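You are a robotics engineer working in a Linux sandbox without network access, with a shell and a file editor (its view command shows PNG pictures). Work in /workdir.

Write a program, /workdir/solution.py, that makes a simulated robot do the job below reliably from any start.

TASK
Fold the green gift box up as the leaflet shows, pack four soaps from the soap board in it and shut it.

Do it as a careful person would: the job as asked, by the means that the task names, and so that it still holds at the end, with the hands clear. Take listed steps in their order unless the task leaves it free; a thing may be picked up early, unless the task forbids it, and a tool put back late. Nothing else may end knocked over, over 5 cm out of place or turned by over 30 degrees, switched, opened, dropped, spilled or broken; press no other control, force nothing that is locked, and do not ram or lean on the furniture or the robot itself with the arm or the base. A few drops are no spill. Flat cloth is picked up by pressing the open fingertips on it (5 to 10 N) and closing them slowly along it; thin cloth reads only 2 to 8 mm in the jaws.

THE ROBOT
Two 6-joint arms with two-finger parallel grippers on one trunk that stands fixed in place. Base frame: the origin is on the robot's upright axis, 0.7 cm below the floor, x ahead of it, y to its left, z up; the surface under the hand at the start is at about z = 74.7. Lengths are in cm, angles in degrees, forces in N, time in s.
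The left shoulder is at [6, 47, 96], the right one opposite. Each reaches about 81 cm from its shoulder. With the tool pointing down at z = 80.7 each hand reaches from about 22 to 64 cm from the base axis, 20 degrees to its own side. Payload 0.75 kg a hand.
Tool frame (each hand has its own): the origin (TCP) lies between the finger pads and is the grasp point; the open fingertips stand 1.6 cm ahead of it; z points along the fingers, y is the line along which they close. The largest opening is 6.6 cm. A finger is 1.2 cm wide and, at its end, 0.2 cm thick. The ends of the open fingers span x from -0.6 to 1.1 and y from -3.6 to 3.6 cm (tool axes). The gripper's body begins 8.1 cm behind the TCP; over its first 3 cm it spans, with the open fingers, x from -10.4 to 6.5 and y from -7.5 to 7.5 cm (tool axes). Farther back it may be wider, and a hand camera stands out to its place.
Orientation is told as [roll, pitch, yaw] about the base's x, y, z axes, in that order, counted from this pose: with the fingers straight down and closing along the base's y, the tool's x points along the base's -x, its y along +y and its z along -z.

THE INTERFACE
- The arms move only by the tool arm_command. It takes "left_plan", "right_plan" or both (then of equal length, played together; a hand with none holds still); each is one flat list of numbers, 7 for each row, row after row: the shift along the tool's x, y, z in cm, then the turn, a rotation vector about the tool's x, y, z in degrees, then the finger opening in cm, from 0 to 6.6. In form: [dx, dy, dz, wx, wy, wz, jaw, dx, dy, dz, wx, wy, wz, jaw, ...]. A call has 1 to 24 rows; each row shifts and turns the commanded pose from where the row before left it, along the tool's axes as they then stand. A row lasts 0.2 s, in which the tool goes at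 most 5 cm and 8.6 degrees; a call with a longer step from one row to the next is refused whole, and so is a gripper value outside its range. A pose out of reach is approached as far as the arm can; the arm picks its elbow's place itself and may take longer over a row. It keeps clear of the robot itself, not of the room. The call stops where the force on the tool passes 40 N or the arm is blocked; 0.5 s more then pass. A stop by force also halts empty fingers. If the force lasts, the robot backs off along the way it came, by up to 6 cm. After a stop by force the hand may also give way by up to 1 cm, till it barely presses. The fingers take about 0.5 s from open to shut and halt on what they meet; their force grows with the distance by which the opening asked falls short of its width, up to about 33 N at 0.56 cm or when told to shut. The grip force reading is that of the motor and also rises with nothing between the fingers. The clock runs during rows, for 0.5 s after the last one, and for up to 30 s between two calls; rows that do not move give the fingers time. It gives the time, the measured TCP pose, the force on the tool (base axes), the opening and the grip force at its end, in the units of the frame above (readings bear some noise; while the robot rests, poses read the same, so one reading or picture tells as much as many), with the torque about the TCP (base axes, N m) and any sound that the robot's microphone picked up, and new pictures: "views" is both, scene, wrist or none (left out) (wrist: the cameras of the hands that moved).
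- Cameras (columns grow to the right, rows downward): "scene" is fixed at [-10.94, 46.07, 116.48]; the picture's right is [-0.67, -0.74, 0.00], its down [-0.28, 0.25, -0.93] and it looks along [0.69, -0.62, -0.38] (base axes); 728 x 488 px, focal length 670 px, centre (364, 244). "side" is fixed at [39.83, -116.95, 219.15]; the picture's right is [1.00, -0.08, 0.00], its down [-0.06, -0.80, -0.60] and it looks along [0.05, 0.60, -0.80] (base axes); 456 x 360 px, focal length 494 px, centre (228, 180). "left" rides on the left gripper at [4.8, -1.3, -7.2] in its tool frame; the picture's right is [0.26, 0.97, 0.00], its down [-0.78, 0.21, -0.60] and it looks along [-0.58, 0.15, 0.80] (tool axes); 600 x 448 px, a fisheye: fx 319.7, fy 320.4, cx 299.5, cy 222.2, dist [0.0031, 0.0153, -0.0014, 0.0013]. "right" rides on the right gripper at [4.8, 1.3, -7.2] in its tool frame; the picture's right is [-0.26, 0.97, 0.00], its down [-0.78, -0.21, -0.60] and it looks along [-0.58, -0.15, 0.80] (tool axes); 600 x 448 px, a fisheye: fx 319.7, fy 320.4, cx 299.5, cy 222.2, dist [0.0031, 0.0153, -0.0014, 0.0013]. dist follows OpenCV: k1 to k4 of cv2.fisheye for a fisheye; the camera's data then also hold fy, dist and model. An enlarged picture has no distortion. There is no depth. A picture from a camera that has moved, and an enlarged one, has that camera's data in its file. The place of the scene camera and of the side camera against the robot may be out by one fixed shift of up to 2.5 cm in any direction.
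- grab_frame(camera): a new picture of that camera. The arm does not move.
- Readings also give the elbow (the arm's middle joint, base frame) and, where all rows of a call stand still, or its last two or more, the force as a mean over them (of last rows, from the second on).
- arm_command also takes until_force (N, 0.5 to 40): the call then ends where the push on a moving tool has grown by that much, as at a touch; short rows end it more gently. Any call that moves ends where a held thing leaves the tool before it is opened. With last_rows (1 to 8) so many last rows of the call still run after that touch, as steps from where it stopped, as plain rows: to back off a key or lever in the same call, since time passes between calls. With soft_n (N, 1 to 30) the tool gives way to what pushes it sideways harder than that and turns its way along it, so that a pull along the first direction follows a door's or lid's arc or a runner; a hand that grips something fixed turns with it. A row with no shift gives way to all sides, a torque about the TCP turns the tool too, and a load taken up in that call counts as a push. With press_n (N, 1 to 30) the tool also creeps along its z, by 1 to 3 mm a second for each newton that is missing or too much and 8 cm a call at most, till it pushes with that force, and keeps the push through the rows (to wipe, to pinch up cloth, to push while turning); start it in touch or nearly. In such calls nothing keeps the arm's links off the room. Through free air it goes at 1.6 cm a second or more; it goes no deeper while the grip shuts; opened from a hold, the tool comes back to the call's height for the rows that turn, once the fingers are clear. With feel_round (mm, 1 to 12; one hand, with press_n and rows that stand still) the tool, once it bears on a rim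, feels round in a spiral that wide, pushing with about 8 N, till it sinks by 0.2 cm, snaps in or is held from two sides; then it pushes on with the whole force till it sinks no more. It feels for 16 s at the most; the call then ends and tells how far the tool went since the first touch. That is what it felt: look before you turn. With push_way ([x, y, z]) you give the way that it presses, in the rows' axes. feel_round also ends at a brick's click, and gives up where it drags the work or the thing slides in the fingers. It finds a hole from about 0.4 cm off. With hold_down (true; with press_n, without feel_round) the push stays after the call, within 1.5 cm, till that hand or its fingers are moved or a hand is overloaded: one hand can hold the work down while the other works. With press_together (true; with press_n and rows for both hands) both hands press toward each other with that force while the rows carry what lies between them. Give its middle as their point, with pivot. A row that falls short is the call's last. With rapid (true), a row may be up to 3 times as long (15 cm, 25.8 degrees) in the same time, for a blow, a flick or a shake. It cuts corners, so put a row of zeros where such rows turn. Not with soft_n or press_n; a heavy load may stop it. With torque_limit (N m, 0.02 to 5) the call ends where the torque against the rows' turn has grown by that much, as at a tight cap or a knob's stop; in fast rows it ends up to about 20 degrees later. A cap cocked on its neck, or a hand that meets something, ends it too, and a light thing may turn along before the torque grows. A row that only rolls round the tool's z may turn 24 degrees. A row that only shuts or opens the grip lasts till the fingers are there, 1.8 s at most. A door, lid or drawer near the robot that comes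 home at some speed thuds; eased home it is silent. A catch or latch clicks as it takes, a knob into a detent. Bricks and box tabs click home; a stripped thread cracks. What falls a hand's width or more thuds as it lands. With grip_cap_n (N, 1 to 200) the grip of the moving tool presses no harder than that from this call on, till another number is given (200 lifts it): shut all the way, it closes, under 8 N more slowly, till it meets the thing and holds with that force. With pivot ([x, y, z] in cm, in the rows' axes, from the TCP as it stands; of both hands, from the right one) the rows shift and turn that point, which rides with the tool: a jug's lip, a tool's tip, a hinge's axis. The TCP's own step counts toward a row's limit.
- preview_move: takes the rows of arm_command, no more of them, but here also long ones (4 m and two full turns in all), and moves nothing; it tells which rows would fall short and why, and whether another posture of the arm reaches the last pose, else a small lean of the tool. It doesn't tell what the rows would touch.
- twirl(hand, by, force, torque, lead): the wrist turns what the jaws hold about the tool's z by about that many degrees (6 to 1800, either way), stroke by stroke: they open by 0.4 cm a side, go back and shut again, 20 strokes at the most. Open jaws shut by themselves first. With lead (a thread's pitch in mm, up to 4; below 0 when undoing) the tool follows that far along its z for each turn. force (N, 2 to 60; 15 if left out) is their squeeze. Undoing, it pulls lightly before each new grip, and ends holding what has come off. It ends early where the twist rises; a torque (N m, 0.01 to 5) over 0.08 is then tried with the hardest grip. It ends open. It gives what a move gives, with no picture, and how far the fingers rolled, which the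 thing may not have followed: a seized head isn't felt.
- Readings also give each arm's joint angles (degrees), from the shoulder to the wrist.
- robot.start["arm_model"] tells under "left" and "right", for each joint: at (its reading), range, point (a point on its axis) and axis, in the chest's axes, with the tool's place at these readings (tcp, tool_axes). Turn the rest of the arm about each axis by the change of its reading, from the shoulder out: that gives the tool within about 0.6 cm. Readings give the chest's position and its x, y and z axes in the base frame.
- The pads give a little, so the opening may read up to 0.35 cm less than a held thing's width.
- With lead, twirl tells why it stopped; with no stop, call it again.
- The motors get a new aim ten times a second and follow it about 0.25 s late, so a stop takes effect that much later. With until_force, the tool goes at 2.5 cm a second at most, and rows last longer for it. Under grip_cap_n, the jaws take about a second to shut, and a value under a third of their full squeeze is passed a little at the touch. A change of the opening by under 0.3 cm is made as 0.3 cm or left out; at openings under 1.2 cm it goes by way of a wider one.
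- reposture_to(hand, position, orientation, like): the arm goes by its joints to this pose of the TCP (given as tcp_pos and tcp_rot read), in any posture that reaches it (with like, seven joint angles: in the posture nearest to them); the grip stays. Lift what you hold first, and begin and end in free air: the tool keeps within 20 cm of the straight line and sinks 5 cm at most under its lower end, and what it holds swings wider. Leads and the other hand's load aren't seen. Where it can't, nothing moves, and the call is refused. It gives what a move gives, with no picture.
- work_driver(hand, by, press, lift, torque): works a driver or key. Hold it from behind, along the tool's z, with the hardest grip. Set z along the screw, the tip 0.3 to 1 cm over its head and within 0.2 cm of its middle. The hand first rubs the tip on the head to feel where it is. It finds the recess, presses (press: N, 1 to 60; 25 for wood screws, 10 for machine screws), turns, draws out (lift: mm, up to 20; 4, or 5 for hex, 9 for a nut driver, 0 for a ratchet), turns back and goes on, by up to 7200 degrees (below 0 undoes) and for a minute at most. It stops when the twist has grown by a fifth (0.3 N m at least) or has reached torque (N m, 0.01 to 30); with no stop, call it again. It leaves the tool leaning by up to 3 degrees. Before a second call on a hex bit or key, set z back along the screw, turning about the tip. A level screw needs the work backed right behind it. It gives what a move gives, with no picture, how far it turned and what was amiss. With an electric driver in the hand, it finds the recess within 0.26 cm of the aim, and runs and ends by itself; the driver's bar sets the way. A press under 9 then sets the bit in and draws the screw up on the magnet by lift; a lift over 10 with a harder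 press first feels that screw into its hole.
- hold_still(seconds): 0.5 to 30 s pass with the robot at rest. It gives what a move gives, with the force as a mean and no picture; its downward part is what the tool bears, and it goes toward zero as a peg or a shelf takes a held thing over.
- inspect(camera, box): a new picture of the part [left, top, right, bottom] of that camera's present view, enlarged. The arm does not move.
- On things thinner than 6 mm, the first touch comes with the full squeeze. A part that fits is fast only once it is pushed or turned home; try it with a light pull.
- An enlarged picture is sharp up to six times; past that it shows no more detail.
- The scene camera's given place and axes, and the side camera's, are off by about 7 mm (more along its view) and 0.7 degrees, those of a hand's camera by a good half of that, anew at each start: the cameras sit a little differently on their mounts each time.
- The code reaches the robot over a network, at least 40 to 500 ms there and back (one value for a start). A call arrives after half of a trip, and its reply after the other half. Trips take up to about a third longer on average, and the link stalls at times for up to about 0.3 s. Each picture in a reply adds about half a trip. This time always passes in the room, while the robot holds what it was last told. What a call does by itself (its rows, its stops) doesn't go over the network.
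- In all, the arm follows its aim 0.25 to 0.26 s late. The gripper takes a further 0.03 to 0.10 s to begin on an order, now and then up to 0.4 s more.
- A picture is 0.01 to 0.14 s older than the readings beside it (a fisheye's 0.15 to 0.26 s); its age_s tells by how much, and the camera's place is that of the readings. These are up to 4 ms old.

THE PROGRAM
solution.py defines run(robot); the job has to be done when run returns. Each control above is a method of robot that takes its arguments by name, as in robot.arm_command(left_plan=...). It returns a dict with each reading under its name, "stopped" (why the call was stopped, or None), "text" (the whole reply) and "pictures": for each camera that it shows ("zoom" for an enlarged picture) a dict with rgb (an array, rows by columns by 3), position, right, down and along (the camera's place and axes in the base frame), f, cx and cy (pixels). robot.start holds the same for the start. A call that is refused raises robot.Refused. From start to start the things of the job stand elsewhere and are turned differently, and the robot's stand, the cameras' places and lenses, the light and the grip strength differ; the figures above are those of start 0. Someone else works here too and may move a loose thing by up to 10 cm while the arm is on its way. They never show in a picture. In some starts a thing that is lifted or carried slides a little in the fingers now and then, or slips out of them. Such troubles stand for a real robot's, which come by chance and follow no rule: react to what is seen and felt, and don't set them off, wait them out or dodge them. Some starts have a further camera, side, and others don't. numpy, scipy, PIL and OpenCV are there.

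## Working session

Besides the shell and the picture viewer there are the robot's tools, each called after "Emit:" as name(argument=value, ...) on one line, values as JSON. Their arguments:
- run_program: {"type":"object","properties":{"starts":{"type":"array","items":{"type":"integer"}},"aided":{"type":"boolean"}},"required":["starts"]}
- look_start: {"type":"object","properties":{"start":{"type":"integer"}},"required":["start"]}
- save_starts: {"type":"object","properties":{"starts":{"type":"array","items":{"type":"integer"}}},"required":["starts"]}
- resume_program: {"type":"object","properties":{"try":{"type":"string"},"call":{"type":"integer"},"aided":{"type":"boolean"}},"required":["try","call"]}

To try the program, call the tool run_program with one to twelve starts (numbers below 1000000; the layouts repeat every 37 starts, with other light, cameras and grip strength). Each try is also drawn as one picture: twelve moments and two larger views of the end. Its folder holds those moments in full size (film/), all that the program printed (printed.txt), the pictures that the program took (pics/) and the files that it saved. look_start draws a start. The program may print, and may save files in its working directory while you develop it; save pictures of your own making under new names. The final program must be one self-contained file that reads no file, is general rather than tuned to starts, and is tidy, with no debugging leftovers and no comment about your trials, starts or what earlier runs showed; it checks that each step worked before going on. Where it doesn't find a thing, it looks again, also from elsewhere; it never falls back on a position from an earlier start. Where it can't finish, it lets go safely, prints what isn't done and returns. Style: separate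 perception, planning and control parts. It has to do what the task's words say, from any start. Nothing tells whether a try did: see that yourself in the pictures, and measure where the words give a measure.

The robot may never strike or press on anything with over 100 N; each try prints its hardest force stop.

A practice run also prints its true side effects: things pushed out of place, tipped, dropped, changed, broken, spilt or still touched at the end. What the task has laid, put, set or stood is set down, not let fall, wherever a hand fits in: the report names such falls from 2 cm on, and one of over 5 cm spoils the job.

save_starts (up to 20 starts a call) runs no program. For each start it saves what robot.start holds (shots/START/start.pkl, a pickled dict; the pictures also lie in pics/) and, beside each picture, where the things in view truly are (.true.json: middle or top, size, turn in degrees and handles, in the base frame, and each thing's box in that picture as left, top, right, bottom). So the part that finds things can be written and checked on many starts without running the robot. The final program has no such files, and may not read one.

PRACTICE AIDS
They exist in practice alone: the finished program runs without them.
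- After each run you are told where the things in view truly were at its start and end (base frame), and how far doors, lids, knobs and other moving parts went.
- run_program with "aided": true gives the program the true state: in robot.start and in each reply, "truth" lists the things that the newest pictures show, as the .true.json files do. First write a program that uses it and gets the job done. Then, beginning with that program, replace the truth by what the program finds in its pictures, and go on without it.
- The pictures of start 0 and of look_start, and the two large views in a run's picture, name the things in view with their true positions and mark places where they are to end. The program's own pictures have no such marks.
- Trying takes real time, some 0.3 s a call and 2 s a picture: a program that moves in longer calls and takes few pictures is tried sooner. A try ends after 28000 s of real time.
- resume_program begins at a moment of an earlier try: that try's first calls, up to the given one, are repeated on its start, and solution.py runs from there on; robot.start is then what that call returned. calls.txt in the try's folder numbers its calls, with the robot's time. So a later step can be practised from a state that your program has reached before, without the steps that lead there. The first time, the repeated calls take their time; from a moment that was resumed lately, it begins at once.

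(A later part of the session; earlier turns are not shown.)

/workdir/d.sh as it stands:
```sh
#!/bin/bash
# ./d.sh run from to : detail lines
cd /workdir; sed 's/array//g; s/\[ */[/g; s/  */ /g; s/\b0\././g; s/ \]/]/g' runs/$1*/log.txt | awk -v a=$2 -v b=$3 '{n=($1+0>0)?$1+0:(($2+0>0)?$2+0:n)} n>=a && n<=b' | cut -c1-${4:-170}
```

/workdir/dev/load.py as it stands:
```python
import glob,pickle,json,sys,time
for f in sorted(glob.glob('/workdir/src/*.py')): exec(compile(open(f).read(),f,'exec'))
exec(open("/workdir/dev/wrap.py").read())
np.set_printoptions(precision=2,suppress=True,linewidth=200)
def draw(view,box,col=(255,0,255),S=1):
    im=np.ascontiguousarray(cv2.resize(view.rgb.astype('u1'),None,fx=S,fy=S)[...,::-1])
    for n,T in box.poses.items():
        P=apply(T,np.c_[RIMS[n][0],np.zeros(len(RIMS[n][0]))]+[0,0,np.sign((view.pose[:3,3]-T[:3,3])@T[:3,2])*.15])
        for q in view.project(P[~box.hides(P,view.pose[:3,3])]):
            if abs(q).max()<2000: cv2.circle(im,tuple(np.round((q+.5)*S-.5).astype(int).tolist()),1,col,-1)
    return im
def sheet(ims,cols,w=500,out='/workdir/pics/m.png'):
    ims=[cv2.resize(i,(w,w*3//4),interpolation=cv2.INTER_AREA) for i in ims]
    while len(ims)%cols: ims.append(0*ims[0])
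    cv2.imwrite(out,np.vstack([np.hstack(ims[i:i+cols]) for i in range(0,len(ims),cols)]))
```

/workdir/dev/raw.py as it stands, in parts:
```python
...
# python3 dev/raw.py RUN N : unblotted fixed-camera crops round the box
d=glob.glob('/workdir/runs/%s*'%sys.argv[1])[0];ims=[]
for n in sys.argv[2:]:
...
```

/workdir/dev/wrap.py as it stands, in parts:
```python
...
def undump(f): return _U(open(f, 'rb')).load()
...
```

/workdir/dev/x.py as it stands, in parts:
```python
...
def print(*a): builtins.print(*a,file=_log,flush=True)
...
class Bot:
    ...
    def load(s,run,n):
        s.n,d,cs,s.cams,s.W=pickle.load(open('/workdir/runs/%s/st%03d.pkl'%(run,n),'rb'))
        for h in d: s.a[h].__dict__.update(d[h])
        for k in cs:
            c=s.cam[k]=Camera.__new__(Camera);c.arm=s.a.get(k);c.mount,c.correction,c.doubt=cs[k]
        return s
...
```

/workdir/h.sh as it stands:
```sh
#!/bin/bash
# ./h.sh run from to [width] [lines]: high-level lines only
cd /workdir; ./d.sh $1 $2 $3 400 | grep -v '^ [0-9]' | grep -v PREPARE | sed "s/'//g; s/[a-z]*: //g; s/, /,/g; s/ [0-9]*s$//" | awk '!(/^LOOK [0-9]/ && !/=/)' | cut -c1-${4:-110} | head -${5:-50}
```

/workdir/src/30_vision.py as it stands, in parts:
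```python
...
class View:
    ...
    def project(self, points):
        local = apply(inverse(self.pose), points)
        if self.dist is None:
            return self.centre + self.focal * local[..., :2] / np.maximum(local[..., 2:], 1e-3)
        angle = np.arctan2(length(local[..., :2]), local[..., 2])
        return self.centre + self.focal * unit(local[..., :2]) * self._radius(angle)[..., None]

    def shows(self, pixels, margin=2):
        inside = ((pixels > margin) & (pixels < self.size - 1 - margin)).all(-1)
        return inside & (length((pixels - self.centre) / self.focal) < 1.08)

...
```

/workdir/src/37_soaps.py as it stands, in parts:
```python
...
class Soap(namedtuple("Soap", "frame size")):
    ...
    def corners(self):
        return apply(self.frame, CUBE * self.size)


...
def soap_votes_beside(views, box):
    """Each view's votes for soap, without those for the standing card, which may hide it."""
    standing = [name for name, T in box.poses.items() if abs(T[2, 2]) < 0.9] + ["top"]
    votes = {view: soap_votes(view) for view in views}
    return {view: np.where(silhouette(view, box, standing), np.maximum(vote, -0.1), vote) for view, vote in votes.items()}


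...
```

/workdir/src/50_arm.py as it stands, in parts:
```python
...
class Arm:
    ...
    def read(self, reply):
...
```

```bash
cd /workdir && ./h.sh 073 435 942 130 90; tail -5 runs/073*/printed.txt
```

```text
BEGIN 435 right pin {(2,-4,0),22,5,-100,180}
BEGIN 442 left roll_front {-6.5,1,0}
BEGIN 450 right squeeze_front {6.5,1,24}
BEGIN 457 left press_ridge {-6,1,50,22}
473 !! [click,click]
BEGIN 479 right lift {flap,114,-1,0,0}
LOOK 496 [38. -23.2 1.8] [-.1 -. .2] fl=12(12)
BEGIN 496 right lift {flap,114,-1,0,0}
LOOK 511 [38. -23. 1.9] [-.1 -.1 .4] fl=31(30)
BEGIN 511 right lift {flap,114,-1,0,0}
LOOK 526 [38.1 -22.8 1.8] [-. -. .3] fl=54(52)
BEGIN 526 right lift {(wing,1),176,-1,-12,0}
LOOK 542 [38.1 -23. 1.5] [-.1 -.1 .2] w+=12(10)
BEGIN 542 right lift {(wing,1),176,-1,-12,0}
LOOK 557 [37.5 -22.9 -.4] [-. -.1 .2] w+=27(27)
BEGIN 557 right lift {(wing,1),176,-1,-12,0}
LOOK 572 [37.4 -22.9 -.9] [-.1 -. .1] w+=41(43)
BEGIN 572 right lift {(wing,1),176,-1,-12,0}
LOOK 587 [37.2 -23.1 -1.5] [-.1 -.1 .3] w+=87(87)
BEGIN 587 right lift {(wing,1),176,-1,-12,0}
LOOK 602 [36.9 -23.1 -2.3] [-.1 -.1 .5] w+=96(97)
SLIDE [36.9 -23.1 75.1 -2.3] [45.9 -23.1 75.1 -2.3]
BEGIN 602 right drag_wall {(side,1),0,1,0}
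BEGIN 615 right lift {(wing,-1),176,1,0,0}
LOOK 631 [46.6 -23.1 -2.3] [-.1 -. .4] w-=12(12)
BEGIN 631 right lift {(wing,-1),176,1,0,0}
LOOK 646 [46.9 -23.1 -2.3] [-.1 . .4] w-=29(30)
BEGIN 646 right lift {(wing,-1),176,1,0,0}
LOOK 662 [47.7 -23. -.9] [-.2 -. .6] w-=72(73)
BEGIN 662 right lift {(wing,-1),176,1,0,0}
LOOK 677 [48.2 -23. -.3] [-.2 .1 .6] w-=97(98)
SLIDE [48.2 -23. 75.1 -.3] [33.2 -7. 75.1 -.3]
BEGIN 677 right drag_wall {front,0,1,0}
BEGIN 690 left pin {(-4,0,0),20,10,100,270}
BEGIN 697 right raise_back {1,1,-12}
LOOK 713 [33.4 -6.2 -1.5] [-. .3 .3] ba=13(17)
BEGIN 713 left pin {(4,0,0),20,20,100,0}
BEGIN 721 right push_lid {0}
LOOK 735 [33. -6.5 -.9] [-.2 -. .4] ba=37(39) li=3(0)
SOAPS 780 [8.4 14.4 .6 134.6][-.2 . -.] [12.8 20.8 .6 139.2][-.3 .3 -.]
CARRY 780 left [42. 8. 76. 134.] [30. 8. 75. 90.] {-1,0}
SOAP 782 left [.1 . . 1.8] [-.3 .1 -.]
SOAP 795 left [-.3 .1 . .] [-.3 -.3 -.]
CARRY 795 right [30. 8. 75. 90.] [37. -10. 75. -1.] {-1,-12}
SOAP 799 right [.2 -.2 . .] [-.1 -.1 -.]
SOAP 813 right [. . . -.] [-.2 -.1 -.]
CARRY 813 left [46. 14. 76. 138.] [30. 8. 75. -90.] {-1,0}
SOAP 817 left [-.2 .4 . -.] [-.4 -.2 -.]
SOAP 831 left [-.1 -.2 . -1.2] [-.2 .1 -.]
CARRY 831 right [30. 8. 75. -91.] [29. -10. 75. -1.] {1,12}
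SOAP 836 right [.3 .2 . -.] [-. -.2 -.]
SOAP 849 right None None
RECOVER 849 <run_path>.Ua soap is not where it should be
SOAPS 912 [3.3 -3.3 -.2 -2.2][-1. .1 2.1] [19.1 25.8 .6 134.8][.3 .2 -.] [-4.2 -3.5 -.2 .8][-.3 -.1 -.3]
CARRY 912 right [36. -10. 75. -3.] [37. -10. 75. -1.] {1,0}
SOAP 914 right [. .3 . 9.] [-1. .4 2.1]
RECOVER 918 <run_path>.Uthe soap cannot be put down as planned
```

View /workdir/runs/073_start12/film.png

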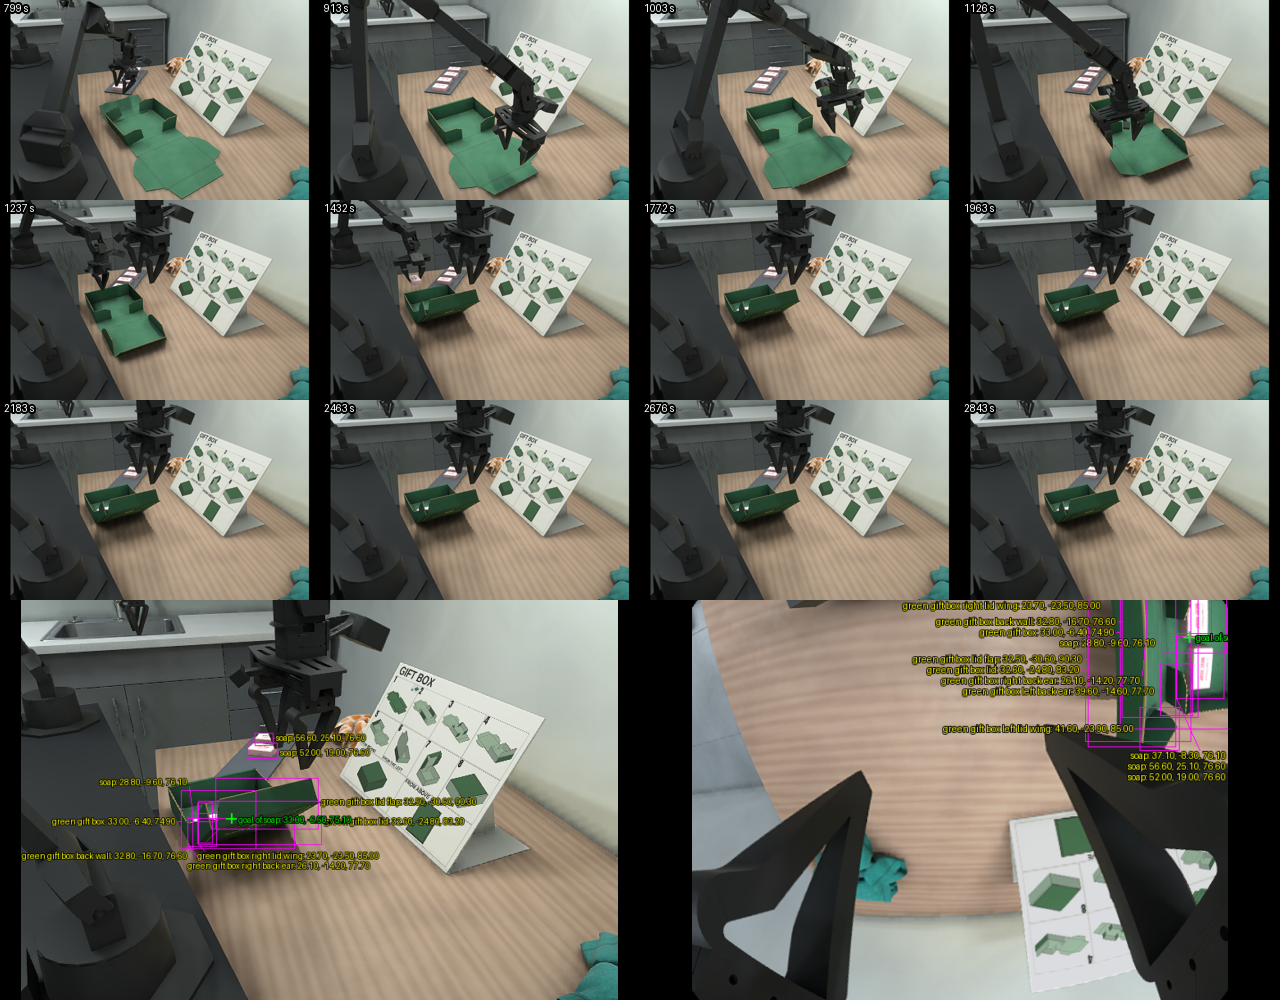

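```bash
cd /workdir && cat src/35_table.py src/37_soaps.py; cat dev/soap1.py
```

```text
# ======================================================================================
# Perception: the table and what stands on it
# ======================================================================================

MAP_CORNER, MAP_SHAPE = np.array([0, -95, 0]), (96, 181, 36)
AROUND_BLANK = np.vstack([np.c_[places + 3 * normals, np.zeros(len(places))] for places, normals in RIMS.values()])
LEAFLET, LEAFLET_SLOPE = np.array([19.3, 42.0, 26.5]), 1.9


def tint(rgb):
    """Red and blue against green, which shade does not change."""
    return np.log((rgb[..., [0, 2]] + 2) / (rgb[..., [1]] + 2))


def balance_colours(views, blank):
    """Set each camera's gains so that table and card lie alike on either side of the test for green."""
    for camera in {view.camera for view in views}:
        own = [view for view in views if view.camera is camera]
        wood = np.vstack([view.colours(view.project(apply(blank.frame, AROUND_BLANK))) for view in own])
        card = np.vstack([view.colours(view.project(blank.surface(1.0))) for view in own])
        wood, card = wood[~is_dark(wood) & ~is_green(wood)], card[is_green(card)]
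        if min(len(wood), len(card)) >= 30:
            red, blue = np.exp([-0.2, -0.25] - (np.median(tint(wood), 0) + np.median(tint(card), 0)) / 2)
            camera.gain *= np.float32([red, 1, blue])
            camera.wood = np.median(wood / wood[:, [1]], 0) * np.median(wood[:, 1]) * [red, 1, blue]


def shows_wood(view):
    image, wood = cv2.GaussianBlur(view.image, (0, 0), 1.0), view.camera.wood
    mask = (length((tint(image) - tint(wood)) / [0.09, 0.13]) < 1) & (image[..., 1] > 0.38 * wood[1])
    return cv2.morphologyEx(mask.astype(np.uint8), cv2.MORPH_OPEN, np.ones((7, 7), np.uint8)) > 0


def carve(views, masks, points):
    """How many views show their mask through each point."""
    count = np.zeros(points.shape[:-1], int)
    for view, mask in zip(views, masks):
        pixels = view.project(points)
        columns, rows = np.moveaxis(np.clip(np.round(pixels), 0, view.size - 1).astype(int), -1, 0)
        count += mask[rows, columns] & view.shows(pixels)
    return count


def with_leaflet(heights, bareness):
    """The heights with the leaflet's slope put in. It is the one tall thing; being hollow, it is found by its foot."""
    foot = [(x, y, 0) for x in (1, 2, 4, 7) for y in range(-20, 21, 2)]
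    around = [(x, y, 0) for x in (-1, -2, -4) for y in range(-22, 23, 2)] + list(product(range(7), (-23, -22, 22, 23), (0,)))
    votes = np.pad(np.stack([-bareness, bareness], -1), ((25, 25), (25, 25), (0, 0)))
    cell, yaw, score = best_match(votes, 25, np.array(foot + around), [0] * len(foot) + [1] * len(around), range(-80, 81, 2))
    if score < 0.45:
        return heights
    cells = np.stack([*np.indices(heights.shape), 0 * heights], -1)
    depth, aside, _ = np.moveaxis(apply(inverse(flat_pose(*cell, yaw)), cells), -1, 0)
    slope = np.clip(LEAFLET_SLOPE * (depth + 0.8), 0, LEAFLET[2] + 1)
    return np.where((depth > -1.5) & (np.abs(aside) < LEAFLET[1] / 2 + 1), slope, np.minimum(heights, 9))


def map_table(views, blank):
    """Maps, in cells of 1 cm, of where the table is and of how high things may stand on it."""
    cells = np.moveaxis(np.indices((*MAP_SHAPE[:2], 28)), 0, -1) + MAP_CORNER + EZ * (blank.frame[2, 3] - CARD / 2)
    woods = [shows_wood(view) for view in views]
    grounds = [wood | ndimage.binary_dilation(silhouette(view, blank) & is_green(view.image), iterations=4)
               for view, wood in zip(views, woods)]
    clear = carve(views, grounds, cells)
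    covered = carve(views, [~ground & ~is_dark(view.image) for view, ground in zip(views, grounds)], cells[:, :, 0])
    free = clear > (covered[..., None] > 1)
    patches, _ = ndimage.label(ndimage.binary_opening(free[..., 0], iterations=2))
    bare = (patches == np.bincount(patches[patches > 0]).argmax()) & (carve(views, woods, cells[:, :, 0]) > 1)
    hull = cv2.convexHull(np.argwhere(ndimage.binary_opening(bare, iterations=2))[:, ::-1].astype(np.int32))
    top = cv2.fillConvexPoly(np.zeros(MAP_SHAPE[:2], np.uint8), hull, 1) > 0
    in_sight = ndimage.binary_erosion(top, iterations=2) & (cells[:, :, 0, 0] > 20)
    heights = np.where(free.any(-1), free.argmax(-1), free.shape[-1]) * in_sight
    heights = with_leaflet(heights, top * (clear[..., 0] - covered) / (clear[..., 0] + covered + 0.5))
    on_blank = apply(inverse(blank.frame), cells[:, :, 0])
    return top, heights * (np.min([panel.outside(on_blank) for panel in PANELS.values()], 0) > 0.8)


# ======================================================================================
# Perception: the soaps
# ======================================================================================

class Soap(namedtuple("Soap", "frame size")):
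    """A soap as it lies; its frame is in the middle of its underside."""

    def placed(self, frame):
        return self._replace(frame=frame)

    def corners(self):
        return apply(self.frame, CUBE * self.size)


BOARD = 0.8
SOAP_SIZES = [SOAP, SOAP[[0, 2, 1]], SOAP[[1, 2, 0]]]
CUBE = np.array(list(product((-0.5, 0.5), (-0.5, 0.5), (0, 1))))


def soap_votes(view):
    """1 where a view shows the pink or white of a wrapper, -1 where it shows something else, near 0 in the dark."""
    image, wood = view.image, view.camera.wood
    red, blue = np.moveaxis(tint(image) - tint(wood), -1, 0)
    pink = (red > -0.02) & (blue > 0.1) & (red + blue > 0.2) & (image[..., 0] > 0.3 * wood[0])
    white = (blue > 0.12) & (image[..., 0] > 0.92 * wood[0]) | (view.rgb.min(-1) > 235)
    soap = cv2.morphologyEx((pink | white).astype(np.uint8), cv2.MORPH_CLOSE, np.ones((3, 3), np.uint8))
    return np.where(soap, 1, np.where(is_dark(image), -0.1, -1)).astype(np.float32)


def soap_votes_beside(views, box):
    """Each view's votes for soap, without those for the standing card, which may hide it."""
    standing = [name for name, T in box.poses.items() if abs(T[2, 2]) < 0.9] + ["top"]
    votes = {view: soap_votes(view) for view in views}
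    return {view: np.where(silhouette(view, box, standing), np.maximum(vote, -0.1), vote) for view, vote in votes.items()}


def soap_cover(votes, soap):
    """The votes within a soap's silhouettes: their sum and the sum of their weights."""
    total = np.zeros(2)
    for view, vote in votes.items():
        pixels = view.project(soap.corners())
        low, high = np.clip([pixels.min(0), pixels.max(0) + 2], 0, view.size).astype(int)
        if view.shows(pixels).any():
            mask = np.zeros((high - low)[::-1], np.uint8)
            cv2.fillConvexPoly(mask, cv2.convexHull(np.round((pixels - low) * 8).astype(np.int32)), 1, shift=3)
            inside = vote[low[1]:high[1], low[0]:high[0]][mask > 0]
            total += np.array([inside.sum(), np.abs(inside).sum()]) / cv2.contourArea(cv2.convexHull(np.float32(pixels))) ** 0.5
    return total


def fit_soap(votes, soap):
    """The soap where its silhouettes show least of anything else, and the share of them that shows wrapper."""
    def share(frame):
        total, weight = soap_cover(votes, soap.placed(frame))
        return (1 + total / (weight + 3)) / 2

    frame, best = soap.frame, share(soap.frame)
    for step in (1.2, 0.6, 0.3, 0.12):
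        for _ in range(6):
            trials = [frame @ flat_pose(*change) for change in np.vstack([np.diag([s, s, 10 * s]) for s in (step, -step)])]
            shares = [share(trial) for trial in trials]
            if max(shares) <= best:
                break
            frame, best = trials[np.argmax(shares)], max(shares)
    return soap.placed(frame), best


def level_under(views, frame):
    """The height of what a soap lies on: the board, unless table or card show round it."""
    ring = apply(frame, [(x, y, 0.5) for x in (-5.5, -4.5, 4.5, 5.5) for y in range(-3, 4)])
    bare = carve(views, [shows_wood(view) | is_green(view.image) for view in views], ring)
    return BOARD * (bare.sum() < 0.3 * carve(views, [view.rgb.any(-1) for view in views], ring).sum())


def find_soaps(views, room, box):
    """All soaps that the views show on the board, on the table or on the card."""
    votes = soap_votes_beside(views, box)
    grid = np.moveaxis(np.indices((170, 280, 1)), 0, -1)[:, :, 0] / 2 + [8, -75, room.table + 1.7]
    wrapper = carve(views, [vote > 0 for vote in votes.values()], grid)
    other = carve(views, [vote < -0.5 for vote in votes.values()], grid)
    likely = (wrapper >= 1) & (wrapper >= 3 * other) & (room.support(grid) > 0) & (room.clearance(grid + 11 * EZ) > 1)
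    inside = np.array(list(product(range(-6, 7, 2), range(-3, 4, 2), (0,))))
    around = np.array([*product(range(-6, 7, 2), (-7, 7), (0,)), *product((-10, 10), range(-4, 5, 2), (0,))])
    field, soaps = np.stack([np.where(likely, 1.0, -1.0), np.where(likely, -1.0, 1.0)], -1), []
    for _ in range(8):
        cell, yaw, score = best_match(field, 12, np.vstack([inside, around]), [0] * len(inside) + [1] * len(around), range(0, 180, 10))
        if score < 0.25:
            break
        place = grid[tuple(cell + 12)]
        field[length(grid - place) < 3.8, 0] = -3
        frame = flat_pose(*place[:2], yaw, room.table)
        frame = shift(z=level_under(views, frame)) @ frame
        fits = [fit_soap(votes, Soap(frame, size)) for size in SOAP_SIZES]
        soap, share = max(fits, key=lambda fit: fit[1] + 0.03 * (fit[0].size is SOAP))
        if share > 0.8 and is_rosy(views, soap):
            soaps.append(soap)
    return soaps


def with_soap(heights, soap):
    """The heights, cut down to a soap's own round the place where it lies."""
    near = length(np.moveaxis(np.indices(heights.shape), 0, -1) + MAP_CORNER[:2] - soap.frame[:2, 3]) < 9
    return np.where(near, np.minimum(heights, 3), heights)


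def is_rosy(views, soap):
    """Tells a soap from other white things."""
    points = apply(soap.frame, np.array(list(product(np.linspace(-0.5, 0.5, 9), np.linspace(-0.5, 0.5, 9), (0.3, 1)))) * soap.size)
    colours = [(view.colours(view.project(points)), view.camera.wood) for view in views]
    red, blue = np.vstack([tint(rgb[~is_dark(rgb)]) - tint(wood) for rgb, wood in colours]).T
    return ((red > 0) & (blue > 0.12)).sum() > 0.1 * len(red)


exec(open('/workdir/dev/load.py').read())
for f in sorted(glob.glob('runs/06[34]*/cell.pkl')):
    c,F,truth=undump(f);S=[t for t in truth if t['name']=='soap'];W=c.box.frame@inverse(F)
    if len(sys.argv)>1: c.chart(c.views);dump((c,F,truth),f)
    for vs in (c.views[:5]+c.views[10:10+len(c.fixed)],):
        t0=time.time();r=find_soaps(vs,c.room);o=[]
        for s in r:
            t=min(S,key=lambda t:length(apply(W,t['centre'])-s.frame[:3,3]));e=s.frame[:3,3]+EZ-apply(W,t['centre'])
            o.append(f"{e.round(1)}{(yaw_of(s.frame)-t['yaw']+90)%180-90:.0f} h{s.size[2]:.0f}")
        print(f[9:16],len(r),*o,'%.1fs'%(time.time()-t0))
```

```bash
cd /workdir && cat dev/load.py; cat dev/t_job.py; ls runs/073_start12 | head -80 | tr '\n' ' '; ./d.sh 073 918 942 150 | tail -12
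```

```text
import glob,pickle,json,sys,time
for f in sorted(glob.glob('/workdir/src/*.py')): exec(compile(open(f).read(),f,'exec'))
exec(open("/workdir/dev/wrap.py").read())
np.set_printoptions(precision=2,suppress=True,linewidth=200)
def draw(view,box,col=(255,0,255),S=1):
    im=np.ascontiguousarray(cv2.resize(view.rgb.astype('u1'),None,fx=S,fy=S)[...,::-1])
    for n,T in box.poses.items():
        P=apply(T,np.c_[RIMS[n][0],np.zeros(len(RIMS[n][0]))]+[0,0,np.sign((view.pose[:3,3]-T[:3,3])@T[:3,2])*.15])
        for q in view.project(P[~box.hides(P,view.pose[:3,3])]):
            if abs(q).max()<2000: cv2.circle(im,tuple(np.round((q+.5)*S-.5).astype(int).tolist()),1,col,-1)
    return im
def sheet(ims,cols,w=500,out='/workdir/pics/m.png'):
    ims=[cv2.resize(i,(w,w*3//4),interpolation=cv2.INTER_AREA) for i in ims]
    while len(ims)%cols: ims.append(0*ims[0])
    cv2.imwrite(out,np.vstack([np.hstack(ims[i:i+cols]) for i in range(0,len(ims),cols)]))
import os
_seen = {}
def changes():
    o = {short(c): round(a) for c, a in SPY.folds.items()}
    if SPY.frame is not None: o['B'] = str(xyy(SPY.frame).round(1)[[0, 1, 3]]); o['tilt'] = SPY.tilt
    new = ' '.join(f'{k}={v}' for k, v in o.items() if _seen.get(k, 0) != v); _seen.update(o); return new
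def hook(cls, name):
    def deco(f):
        old = getattr(cls, name); setattr(cls, name, lambda s, *a, **k: f(old, s, *a, **k))
    return deco
@hook(Driver, '_send')
def _(old, s, rows, grip):
    try: return old(s, rows, grip)
    finally:
        for h in rows:
            a = s.arms[h]; B = JOB.cell.box.frame if JOB.cell.box else np.eye(4)
            log(' ', SPY.n, h[0], 'at', apply(inverse(B), apply(a.pose, [.25, 0, TIP])).round(1), 'e', ((a.pose[:3, 3] - a.way.pose[:3, 3]) @ B[:3, :3]).round(1), 'F', (a.force @ B[:3, :3]).round().astype(int), 'gap', a.gap, '/%.1f' % a.jaw, SPY.r[h + '_finger_force'], changes())
@hook(Driver, 'view')
def _(old, s, name):
    v = old(s, name); VIEWS.append(v); return v
@hook(Cell, 'look')
def _(old, s, *hands, more=()):
    VIEWS[:] = more; before = s.box, dict(s.unsure); t = time.process_time()
    try: return old(s, *hands, more=more)
    except Upset: log('LOOK FAILED'); raise
    finally:
        if KEEP: dump((VIEWS, before, s.box, SPY.frame, dict(SPY.folds)), 'look%04d.pkl' % SPY.n)
        err = '' if SPY.frame is None or not hasattr(JOB, 'W') else (xyy(s.box.frame) - xyy(JOB.W @ SPY.frame))[[0, 1, 3]].round(1)
        log('LOOK', SPY.n, xyy(s.box.frame)[[0, 1, 3]].round(1), err, *[f'{short(c)}={a:.0f}' + (f'({SPY.folds[c]:.0f})' if c in SPY.folds else '') for c, a in s.box.folds.items() if c in before[1] or abs(a - SPY.folds.get(c, a)) > 6 and c not in LOCKED], '%.0fs' % (time.process_time() - t))
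@hook(Cell, 'begin')
def _(old, s, move, *a, **k):
    log('BEGIN', SPY.n, move.hand, move.stroke.__name__, {k: v for k, v in move.choice.items() if k != 'states'}); return old(s, move, *a, **k)
@hook(Cell, 'recover')
def _(old, s):
    log('RECOVER', SPY.n, traceback.format_exc().splitlines()[-1]); return old(s)
@hook(Cell, 'slide')
def _(old, s, path):
    log('SLIDE', xyy(path[0]).round(1), xyy(path[-1]).round(1)); return old(s, path)
def soap_error(s):
    t = [apply(JOB.W, x['centre']) for x in SPY.soaps] if hasattr(JOB, 'W') else []
    p = apply(s.frame, EZ * s.size[2] / 2)
    return min((p - x for x in t), key=length).round(1) if t else ''
@hook(Cell, 'look_for_soaps')
def _(old, s):
    VIEWS[:] = []; t = time.process_time(); r = old(s); dump((VIEWS, s.box, r, SPY.soaps), 'soaps%04d.pkl' % SPY.n)
    log('SOAPS', SPY.n, *[f'{xyy(inverse(s.box.frame) @ x.frame).round(1)}{soap_error(x)}' for x in r], '%.0fs' % (time.process_time() - t)); return r
@hook(Cell, 'see_soap')
def _(old, s, hand, soap):
    VIEWS[:] = []; r = None
    try: r = old(s, hand, soap); return r
    finally:
        dump((VIEWS, s.box, [r or soap], SPY.soaps), 'soaps%04d.pkl' % SPY.n)
        log('SOAP', SPY.n, hand, r and xyy(inverse(soap.frame) @ r.frame).round(1), r and soap_error(r))
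@hook(Job, 'carry')
def _(old, s, soap, c):
    log('CARRY', SPY.n, c.hand, xyy(soap.frame).round(), xyy(c.place).round(), c.choice); return old(s, soap, c)
def snapshot():
    c = JOB.cell; keep = c.room, c.planner, c.__dict__.pop('views', None); c.room = c.planner = None
    dump((JOB, STEP, HOME), 'st%04d.pkl' % SPY.n); c.room, c.planner, _ = keep
@hook(Cell, 'prepare')
def _(old, s, plans):
    snapshot(); log('PREPARE', SPY.n); return old(s, plans)
def run(robot):
    global SPY, JOB, STEP, HOME, VIEWS
    SPY = Spy(robot); VIEWS = []; t0 = time.time()
    if RESUME:
        d = '/workdir/runs/' + RESUME[0]; JOB, STEP, HOME = undump(d + '/st%04d.pkl' % RESUME[1]); HOME = HOME or d; SPY.n = RESUME[1]
        c = JOB.cell; c.room = undump(HOME + '/cell.pkl')[0].room; c.planner = Planner(c.room, {h: a.kin for h, a in c.arms.items()})
        J = Job(SPY)
        for o, n in [(JOB, J), (c, J.cell), (c.driver, J.driver)] + [(c.arms[h], J.cell.arms[h]) for h in HANDS]: o.__dict__.update({**n.__dict__, **o.__dict__})
    else: JOB, STEP, HOME = Job(SPY), 0, None
    try:
        while STEP < min(LAST, len(JOB.steps())):
            what, f, *args = JOB.steps()[STEP]; log('STEP', STEP, SPY.n, what, args, 'real %.0f' % (time.time() - t0)); STEP and snapshot()
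            f(*args)
            if STEP == 0:
                if SPY.frame is not None: JOB.W = JOB.cell.box.frame @ inverse(SPY.frame)
                dump((JOB.cell, SPY.frame, SPY.start.get('truth')), 'cell.pkl')
            STEP += 1
        snapshot(); log('END', SPY.n, 'real %.0f' % (time.time() - t0))
    except Exception: log('FAILED', SPY.n, traceback.format_exc()[-600:])
    JOB.cell.let_go()
calls.txt film film.png log.txt look0439.pkl look0446.pkl look0454.pkl look0461.pkl look0479.pkl look0485.pkl look0496.pkl look0500.pkl look0511.pkl look0515.pkl look0526.pkl look0531.pkl look0542.pkl look0546.pkl look0557.pkl look0561.pkl look0572.pkl look0576.pkl look0587.pkl look0591.pkl look0602.pkl look0607.pkl look0615.pkl look0620.pkl look0631.pkl look0635.pkl look0646.pkl look0650.pkl look0662.pkl look0666.pkl look0677.pkl look0681.pkl look0690.pkl look0695.pkl look0701.pkl look0713.pkl look0719.pkl look0725.pkl look0735.pkl look0780.pkl look0790.pkl look0808.pkl look0826.pkl look0844.pkl look0871.pkl look0912.pkl look0940.pkl look0981.pkl look1003.pkl look1044.pkl look1068.pkl look1111.pkl look1137.pkl look1179.pkl look1204.pkl look1246.pkl look1269.pkl look1311.pkl look1336.pkl look1377.pkl pics printed.txt soaps0780.pkl soaps0782.pkl soaps0795.pkl soaps0799.pkl soaps0813.pkl soaps0817.pkl soaps0831.pkl soaps0836.pkl soaps0849.pkl soaps0912.pkl soaps0914.pkl soaps0981.pkl soaps0983.pkl soaps1044.pkl  924 l at [3.5 19.1 24.1] e [.1 -. -.1] F [-6 7 -3] gap 6.54 /6.6 .2 B=[33. -6.4 -1.2]
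 926 l at [-2.1 24.9 19.1] e [.1 . .1] F [5 -5 0] gap 6.54 /6.6 .0 B=[33. -6.4 -1.1]
 928 l at [-.6 45.5 26.] e [-.1 -. .1] F [0 0 -4] gap 6.54 /6.6 .1 B=[33. -6.4 -1.4]
 929 l at [-4. 52.5 29.5] e [-. .1 .2] F [0 -1 -4] gap 6.54 /6.6 .1 
 930 r at [5.8 -34.6 30.4] e [. .1 -.1] F [-3 -2 -3] gap 6.6 /6.6 .0 B=[33. -6.4 -1.5]
 931 r at [8.7 -30.6 31.3] e [-. .1 -.] F [-5 -3 -3] gap 6.6 /6.6 .0 
 933 r at [-10.4 7.6 21.5] e [.3 -. .] F [-3 -10 -3] gap 6.6 /6.6 .0 B=[33. -6.4 -1.3]
 934 r at [-18. 11.6 18.7] e [.2 -. -.1] F [-2 -12 -3] gap 6.6 /6.6 .1 
 936 r at [-26.3 -9.6 23.8] e [.2 -.2 .3] F [0 6 2] gap 6.6 /6.6 .1 
 938 r at [-2.7 -39.5 29.3] e [. .1 -.] F [-4 0 -4] gap 6.6 /6.6 .0 B=[33. -6.4 -1.4]
LOOK 940 [33.1 -6.6 -.9] [-.1 -.1 .5] 1s
 941 l at [-2. 46.4 29.4] e [.1 . .] F [-3 2 -3] gap 6.54 /6.6 .0 
```

```bash
cd /workdir && cat src/30_vision.py
```

```text
# ======================================================================================
# Perception: cameras
# ======================================================================================

class Camera:
    """A camera's mount, with the corrections that calibration has found.

    The first six corrections shift and turn the camera on its mount; the last six are
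    the offsets of the joint encoders of the arm that carries it.
    """

    def __init__(self, picture, arm=None):
        axes = np.array([picture[k] for k in ("right", "down", "along")]).T
        given = pose(Rotation.from_matrix(axes).as_matrix(), picture["position"])
        self.arm = arm
        self.mount = inverse(arm.reading) @ given if arm else given
        self.gain, self.wood = np.ones(3, np.float32), np.array([150, 135, 105])
        self.correction = self.usual = np.zeros(12)
        self.doubt = np.array([0.3] * 6 + [0.7, 0.5, 0.5, 2.5, 2.5, 2.5] if arm else [1.5] * 3 + [0.6] * 9)

    def on_mount(self):
        return self.mount @ pose(turn(self.correction[3:6]), self.correction[:3])

    def correct(self, correction):
        self.correction = correction
        if self.arm:
            self.arm.offset = correction[6:]

    def settle(self):
        """End the calibration. The joint offsets stay free to follow the arm's flex from look to look."""
        self.usual = self.correction
        self.doubt = np.array([0.01] * 6 + [0.25] * 6 if self.arm else [0.04] * 12)


class View:
    """One picture, with the lens and the place from which it was taken."""

    def __init__(self, camera, picture):
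        self.camera = camera
        self.joints = camera.arm.joints.copy() if camera.arm else None
        self.focal = np.array([picture["f"], picture.get("fy", picture["f"])])
        self.size = np.array(picture["rgb"].shape[1::-1])
        self.dist = picture["dist"] if picture.get("model") == "fisheye" else None
        self.centre = np.array([picture["cx"], picture["cy"]]) - (0.5 if self.dist is None else 0)
        self.rgb = cv2.GaussianBlur(np.asarray(picture["rgb"], np.float32), (0, 0), 0.8)
        self._pose = self._correction = None

    @property
    def pose(self):
        if self._correction is not self.camera.correction:
            arm = self.camera.arm
            carrier = arm.kin.forward(self.joints + arm.offset) if arm else np.eye(4)
            self._pose, self._correction = carrier @ self.camera.on_mount(), self.camera.correction
        return self._pose

    @property
    def image(self):
        """The picture without the camera's colour cast."""
        return self.rgb * self.camera.gain

    def scale(self, point):
        """Pixels to a cm at a point."""
        return self.focal[0] / length(point - self.pose[:3, 3])

    def blot(self, centres, radius):
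        """Black out balls that stand in the way."""
        centres = centres[apply(inverse(self.pose), centres)[:, 2] > radius]
        for centre, pixel in zip(centres, np.clip(self.project(centres), -9999, 9999)):
            cv2.circle(self.rgb, (int(pixel[0]), int(pixel[1])), int(radius * self.scale(centre)), (0, 0, 0), -1)

    def _radius(self, angle):
        return angle * np.polyval([*self.dist[::-1], 1], angle ** 2)

    def project(self, points):
        local = apply(inverse(self.pose), points)
        if self.dist is None:
            return self.centre + self.focal * local[..., :2] / np.maximum(local[..., 2:], 1e-3)
        angle = np.arctan2(length(local[..., :2]), local[..., 2])
        return self.centre + self.focal * unit(local[..., :2]) * self._radius(angle)[..., None]

    def shows(self, pixels, margin=2):
        inside = ((pixels > margin) & (pixels < self.size - 1 - margin)).all(-1)
        return inside & (length((pixels - self.centre) / self.focal) < 1.08)

    def colours(self, pixels):
        flat = np.asarray(pixels, np.float32).reshape(-1, 2)
        grid = np.resize(flat, (len(flat) // 1024 + 1, 1024, 2))
        found = cv2.remap(self.rgb, grid, None, cv2.INTER_LINEAR).reshape(-1, 3)[:len(flat)]
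        return found.reshape(*pixels.shape[:-1], 3) * self.camera.gain * self.shows(pixels)[..., None]

    def sensitivity(self, points, slopes):
        """How measures with these slopes at these points change with the camera's corrections."""
        T = self.pose
        columns = np.zeros((len(points), 12))
        columns[:, :3] = slopes @ T[:3, :3]
        columns[:, 3:6] = np.radians(np.cross(points - T[:3, 3], slopes)) @ T[:3, :3]
        if self.camera.arm:
            kin, q = self.camera.arm.kin, self.joints + self.camera.arm.offset
            levers = np.radians(np.cross(points - kin.forward(q)[:3, 3], slopes))
            columns[:, 6:] = np.c_[slopes, levers] @ kin.jacobian(q)
        return -columns


def is_green(rgb):
    r, g, b = np.moveaxis(rgb, -1, 0)
    return (g - r > 0.1 * (g + r + 30)) & (g - b > 0.04 * (g + b))


def is_dark(rgb):
    """The robot's own parts, or nothing seen."""
    return (rgb.max(-1) < 75) & ~is_green(rgb)


# ======================================================================================
# Perception: the box
# ======================================================================================

def best_match(votes, margin, points, layers, turns):
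    """Where, in cells from the margin, and at which turn points gather most votes, each in its layer; and the mean vote."""
    rows, columns = np.subtract(votes.shape[:2], 2 * margin)
    best = None, None, -np.inf
    for yaw in turns:
        offsets = np.round(points @ turn(EZ * yaw).T).astype(int) + margin
        score = sum(votes[x:x + rows, y:y + columns, layer] for (x, y, _), layer in zip(offsets, layers)) / len(points)
        if score.max() > best[2]:
            best = np.array(np.unravel_index(score.argmax(), score.shape)), yaw, score.max()
    return best


def search_box(views, box, centre, span, turns):
    """The place within a span of a centre at which the box covers most green, and its score."""
    points = box.placed(np.eye(4)).surface(2.5)
    levels, level_of = np.unique(np.round(points[:, 2] / 1.5), return_inverse=True)
    cells = np.arange(-span - 38, span + 39.0)
    grid = np.stack(np.meshgrid(cells, cells, levels * 1.5, indexing="ij"), -1) + centre
    votes, seen = np.zeros(grid.shape[:3]), np.full(grid.shape[:3], 0.3)
    for view in views:
        rgb = view.colours(view.project(grid))
        votes += np.where(is_green(rgb), 1.0, -1.0) * ~is_dark(rgb)
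        seen += ~is_dark(rgb)
    cell, yaw, score = best_match(votes / seen, 38, points, level_of, turns)
    return box.placed(flat_pose(*(cell - span + centre[:2]), yaw, centre[2])), score


RIMS = {name: panel.rim(0.5) for name, panel in PANELS.items()}
RIM_CREASES = np.vstack([np.tile([c in lineage(name) for c in CREASES], (len(RIMS[name][0]), 1)) for name in PANELS])


def find_steps(view, pixels, ways, reach):
    """How far along each way from each pixel the green ends, where it clearly does."""
    along = np.arange(-reach - 2.5, reach + 2.6, 0.5)
    rgb = view.colours(pixels[:, None] + ways[:, None] * along[:, None])
    green, excess = is_green(rgb), rgb[..., 1] - rgb[..., 0]
    beyond = rgb[:, 10:]
    plain = ~green[:, 10:] & (~is_dark(beyond) | (beyond[..., 0] > 1.35 * beyond[..., 2] + 3))
    drop = (excess[:, 4:-6] - excess[:, 6:-4]) * (green[:, :-10] & plain)
    along = along[5:-5]
    peak = np.clip((drop * (1 - 0.5 * np.abs(along) / reach)).argmax(1), 1, len(along) - 2)
    before, at, after = (drop[np.arange(len(peak)), peak + k] for k in (-1, 0, 1))
    found = (at > 3) & (at >= np.maximum(before, after)) & (np.minimum(before, after) > 0)
    return along[peak] + 0.25 * (before - after) / np.minimum(before - 2 * at + after, -1e-6), found


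def find_edges(view, box, reach, wanted):
    """The wanted rim points near which the view shows an edge: index, place, miss (pixels) and its slope."""
    eye = view.pose[:3, 3]
    points, outward, tangents = [], [], []
    for name, T in box.poses.items():
        places, normals = RIMS[name]
        face = np.sign((eye - T[:3, 3]) @ T[:3, 2]) * CARD / 2
        points.append(apply(T, np.c_[places, np.full(len(places), face)]))
        outward.append(normals @ T[:3, :2].T)
        tangents.append(np.cross(T[:3, 2], outward[-1]))
    points, outward, tangents = (np.vstack(a)[wanted] for a in (points, outward, tangents))
    pixels = view.project(points)
    motion = np.stack([view.project(points + 0.01 * e) - pixels for e in np.eye(3)], -1) / 0.01
    ways = unit(np.einsum("nij,nj->ni", motion, tangents))[:, ::-1] * [1, -1]
    slopes = np.einsum("ni,nij->nj", ways, motion)
    facing = (slopes * outward).sum(1)
    ways, slopes = ways * np.sign(facing)[:, None], slopes * np.sign(facing)[:, None]
    misses, found = find_steps(view, pixels, ways, reach)
    found &= view.shows(pixels) & (np.abs(facing) > 1.5) & ~box.hides(points, eye)
    return np.flatnonzero(wanted)[found], points[found], misses[found], slopes[found]


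def box_sensitivity(box, index, points, slopes):
    """How the misses of rim points change with the box's place, its yaw and its creases."""
    pivots = [(box.frame[:3, 3], EZ)]
    pivots += [(apply(box.poses[c], PANELS[c].pivot), box.poses[c][:3, :3] @ PANELS[c].axis) for c in CREASES]
    turning = np.radians(np.array([np.cross(points - pivot, slopes) @ axis for pivot, axis in pivots]).T)
    turning[:, 1:] *= RIM_CREASES[index]
    return np.c_[slopes, turning]


def rims_beyond(creases):
    return RIM_CREASES[:, [c in creases for c in CREASES]].any(1)


def fit_box(views, box, reaches, loose=None, ignored=(), height_doubt=1e-3):
    """Fit the box's edges and the cameras' corrections to the views.

    loose tells by how many degrees creases may be off; panels beyond the ignored creases
    are left out. Gives the box and the number of edge points that agree with it.
    """
    cameras = list({id(v.camera): v.camera for v in views}.values())
    first = np.r_[box.frame[:3, 3], yaw_of(box.frame), [box.folds[c] for c in CREASES]]
    doubt = np.r_[1.5, 1.5, height_doubt, 6, [(loose or {}).get(c, 1e-3) for c in CREASES]]
    count = len(first)
    state = np.r_[first, np.ravel([c.correction for c in cameras])]
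    first = np.r_[first, np.ravel([c.usual for c in cameras])]
    doubt = np.r_[doubt, np.ravel([c.doubt for c in cameras])]
    for reach in reaches:
        normal, pull, support = np.diag(doubt ** -2.0), (first - state) / doubt ** 2, 0
        for view in views:
            scale = reach if view.camera.arm else max(2.5, reach / 2)
            index, points, misses, slopes = find_edges(view, box, scale, ~rims_beyond(ignored))
            J = np.zeros((len(misses), len(state)))
            J[:, :count] = box_sensitivity(box, index, points, slopes)
            J[:, count + 12 * cameras.index(view.camera) + np.arange(12)] = view.sensitivity(points, slopes)
            weights = 1 / (1 + (4 * misses / scale) ** 2) ** 1.5 / (0.3 * scale) ** 2
            normal += J.T @ (J * weights[:, None])
            pull += J.T @ (misses * weights)
            support += int((np.abs(misses) < 1.5).sum())
        state = state + np.linalg.solve(normal, pull)
        box = Box(flat_pose(*state[:2], state[3], state[2]), dict(zip(CREASES, state[4:count])))
        for camera, correction in zip(cameras, state[count:].reshape(-1, 12)):
            camera.correct(correction)
    return box, support


OUTLINES = {name: panel.outline(1.5) for name, panel in PANELS.items()}


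def silhouette(view, box, names=PANELS):
    mask = np.zeros(view.size[::-1], np.uint8)
    for name in names:
        pixels = np.clip(view.project(apply(box.poses[name], OUTLINES[name])), -5000, 5000)
        cv2.fillPoly(mask, [np.round(pixels * 8).astype(np.int32)], 1, shift=3)
    return mask > 0


def green_votes(view):
    """1 where a view shows card, -1 where it shows something else and 0 where the robot or a soap may hide card."""
    image, patch = view.image, np.ones((5, 5), np.uint8)
    green = cv2.morphologyEx(is_green(image).astype(np.uint8), cv2.MORPH_CLOSE, patch)
    hidden = cv2.dilate((soap_votes(view) > -1).astype(np.uint8), patch)
    return np.where(green, 1, np.where(hidden, 0, -1)).astype(np.int8)


def read_crease(votes, box, crease, low, high):
    """The box with that angle of one crease at which silhouette and edges agree best with the views."""
    moving = [name for name in PANELS if crease in lineage(name)]
    guesses = [box.folded({crease: angle}) for angle in np.arange(low, high + 1, 3.0)]
    scores = np.array([-abs(guess.folds[crease] - box.folds[crease]) / 20 for guess in guesses])
    for view, vote in votes.items():
        vote = vote * ~silhouette(view, box, set(PANELS) - set(moving))
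        scale = view.scale(apply(box.poses[crease], PANELS[crease].pivot))
        for i, guess in enumerate(guesses):
            scores[i] += vote[silhouette(view, guess, moving)].sum() / scale ** 2
            scores[i] += 0.3 * len(find_edges(view, guess, max(1.5, 0.2 * scale), rims_beyond([crease]))[0])
    return guesses[scores.argmax()]


def agreement(votes, box):
    """How much the box's silhouettes and the patches of card that they touch have in common."""
    common, either = 0, 100
    for view, vote in votes.items():
        mask, patches = silhouette(view, box), ndimage.label(vote > 0)[0]
        touched = np.isin(patches, np.unique(patches[mask])) & (vote > 0)
        common += (touched & mask).sum()
        either += (touched | mask & (vote < 0)).sum()
    return common / either


def disagrees(view, box):
    seen = green_votes(view)[silhouette(view, box)]
    return (seen < 0).sum() > 0.12 * (seen != 0).sum() + 300


def track_box(views, box, changed, fast):
    """Find the box again, or None. changed gives the range of each crease whose angle is open; the fast ones are known."""
    votes = {view: green_votes(view) for view in views}
    loose = {c: 2.5 for c in CREASES if c in changed or (box.folds[c] > 4 and c not in ("top", *fast))}
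    for moved_far in (False, True):
        for view in views:
            view.camera.correct(view.camera.usual)
        guess = box
        if moved_far:
            guess, _ = search_box(views, box, box.frame[:3, 3], 16, np.arange(0, 360, 4))
        for _ in range(3):
            before = guess.frame
            guess, _ = fit_box(views, guess, (30, 18, 10, 6), ignored=changed)
            for crease in list(changed) * min(2, len(changed)):
                guess = read_crease(votes, guess, crease, *changed[crease])
            guess, support = fit_box(views, guess, (8, 5, 3, 3), loose)
            if separation(before, guess.frame)[0] < 0.3:
                break
        if support >= 25 and agreement(votes, guess) > 0.86:
            return guess
    for view in views:
        view.camera.correct(view.camera.usual)
    return None


def find_blank(views, centre, span):
    """Find the flat blank and calibrate the cameras on it, or None. Its edges tell which way round it lies."""
    def calibrate(guess):
        for view in views:
            view.camera.correct(view.camera.usual)
        return fit_box(views, guess, (50, 40, 30, 20, 12, 8, 4, 3, 3), height_doubt=1.0)

    one, score = search_box(views, Box(np.eye(4)), centre, span, np.arange(0, 360, 4.0))
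    if score < 0.4:
        return None
    balance_colours(views, one)
    other, _ = search_box(views, one, one.frame[:3, 3], 18, yaw_of(one.frame) + np.arange(168, 193, 4))
    return calibrate(max(one, other, key=lambda guess: calibrate(guess)[1]))[0]
```

```bash
cd /workdir && ./h.sh 073 942 1400 130 30; cat > dev/soap2.py <<'E'
exec(open('/workdir/dev/load.py').read())
run=glob.glob('runs/%s*'%sys.argv[1])[0]
ims=[]
for a in sys.argv[2:]:
    n,*sel=a.split(':')
    V,box,r,truth=undump(run+'/soaps%04d.pkl'%int(n))
    print(n,len(V))
    for i,v in enumerate(V):
        if sel and str(i) not in sel[0].split(','): continue
        im=np.ascontiguousarray(v.rgb.astype('u1')[...,::-1])
        vote=soap_votes_beside([v],box)[v]
        for s in r:
            p=v.project(s.corners())
            if v.shows(p).any(): cv2.polylines(im,[cv2.convexHull(np.round(p).astype(np.int32))],True,(0,255,255),1)
        ims.append(im)
        if sel or len(V)==1: ims.append(np.repeat(((vote+1)*127).astype('u1')[...,None],3,2))
sheet(ims,4 if len(ims)>6 else 2,380 if len(ims)>6 else 600)
E
python3 dev/soap2.py 073 780
```

```text
SOAPS 981 [19. 25.7 .6 137.4][.2 .1 -.]
CARRY 981 left [52. 19. 76. 137.] [30. 8. 75. 90.] {-1,0}
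SOAP 983 left None None
RECOVER 983 <run_path>.Ua soap is not where it should be
SOAPS 1044 [19. 25.9 .6 133.7][.1 .2 -.]
CARRY 1044 left [52. 19. 76. 133.] [30. 8. 75. 90.] {-1,0}
SOAP 1046 left None None
RECOVER 1046 <run_path>.Ua soap is not where it should be
SOAPS 1111 [18.9 25.8 .6 135.7][.2 .1 -.]
CARRY 1111 left [52. 19. 76. 135.] [30. 8. 75. 90.] {-1,0}
SOAP 1113 left None None
RECOVER 1113 <run_path>.Ua soap is not where it should be
SOAPS 1179 [18.8 25.8 .6 136.8][. .1 -.]
CARRY 1179 left [52. 19. 76. 136.] [30. 8. 75. 90.] {-1,0}
SOAP 1181 left None None
RECOVER 1181 <run_path>.Ua soap is not where it should be
SOAPS 1246 [18.7 26. .6 135.2][-. .3 -.] [-4.4 -3.3 -.2 -6.2][-.4 -. .9]
CARRY 1246 left [52. 19. 76. 134.] [30. 8. 75. 90.] {-1,0}
SOAP 1248 left None None
RECOVER 1248 <run_path>.Ua soap is not where it should be
SOAPS 1311 [18.8 26. .6 136.8][-. .3 -.]
CARRY 1311 left [52. 19. 76. 136.] [30. 8. 75. 90.] {-1,0}
SOAP 1313 left None None
RECOVER 1313 <run_path>.Ua soap is not where it should be
SOAPS 1377 [18.9 25.8 .6 138.][.1 .2 -.]
FAILED 1377 Traceback (most recent call last):
 File "solution.py",line 2287,in run
 f(*args)
 ~^^^^^^^
 File "solution.py",line 2114,in pack
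780 4
```

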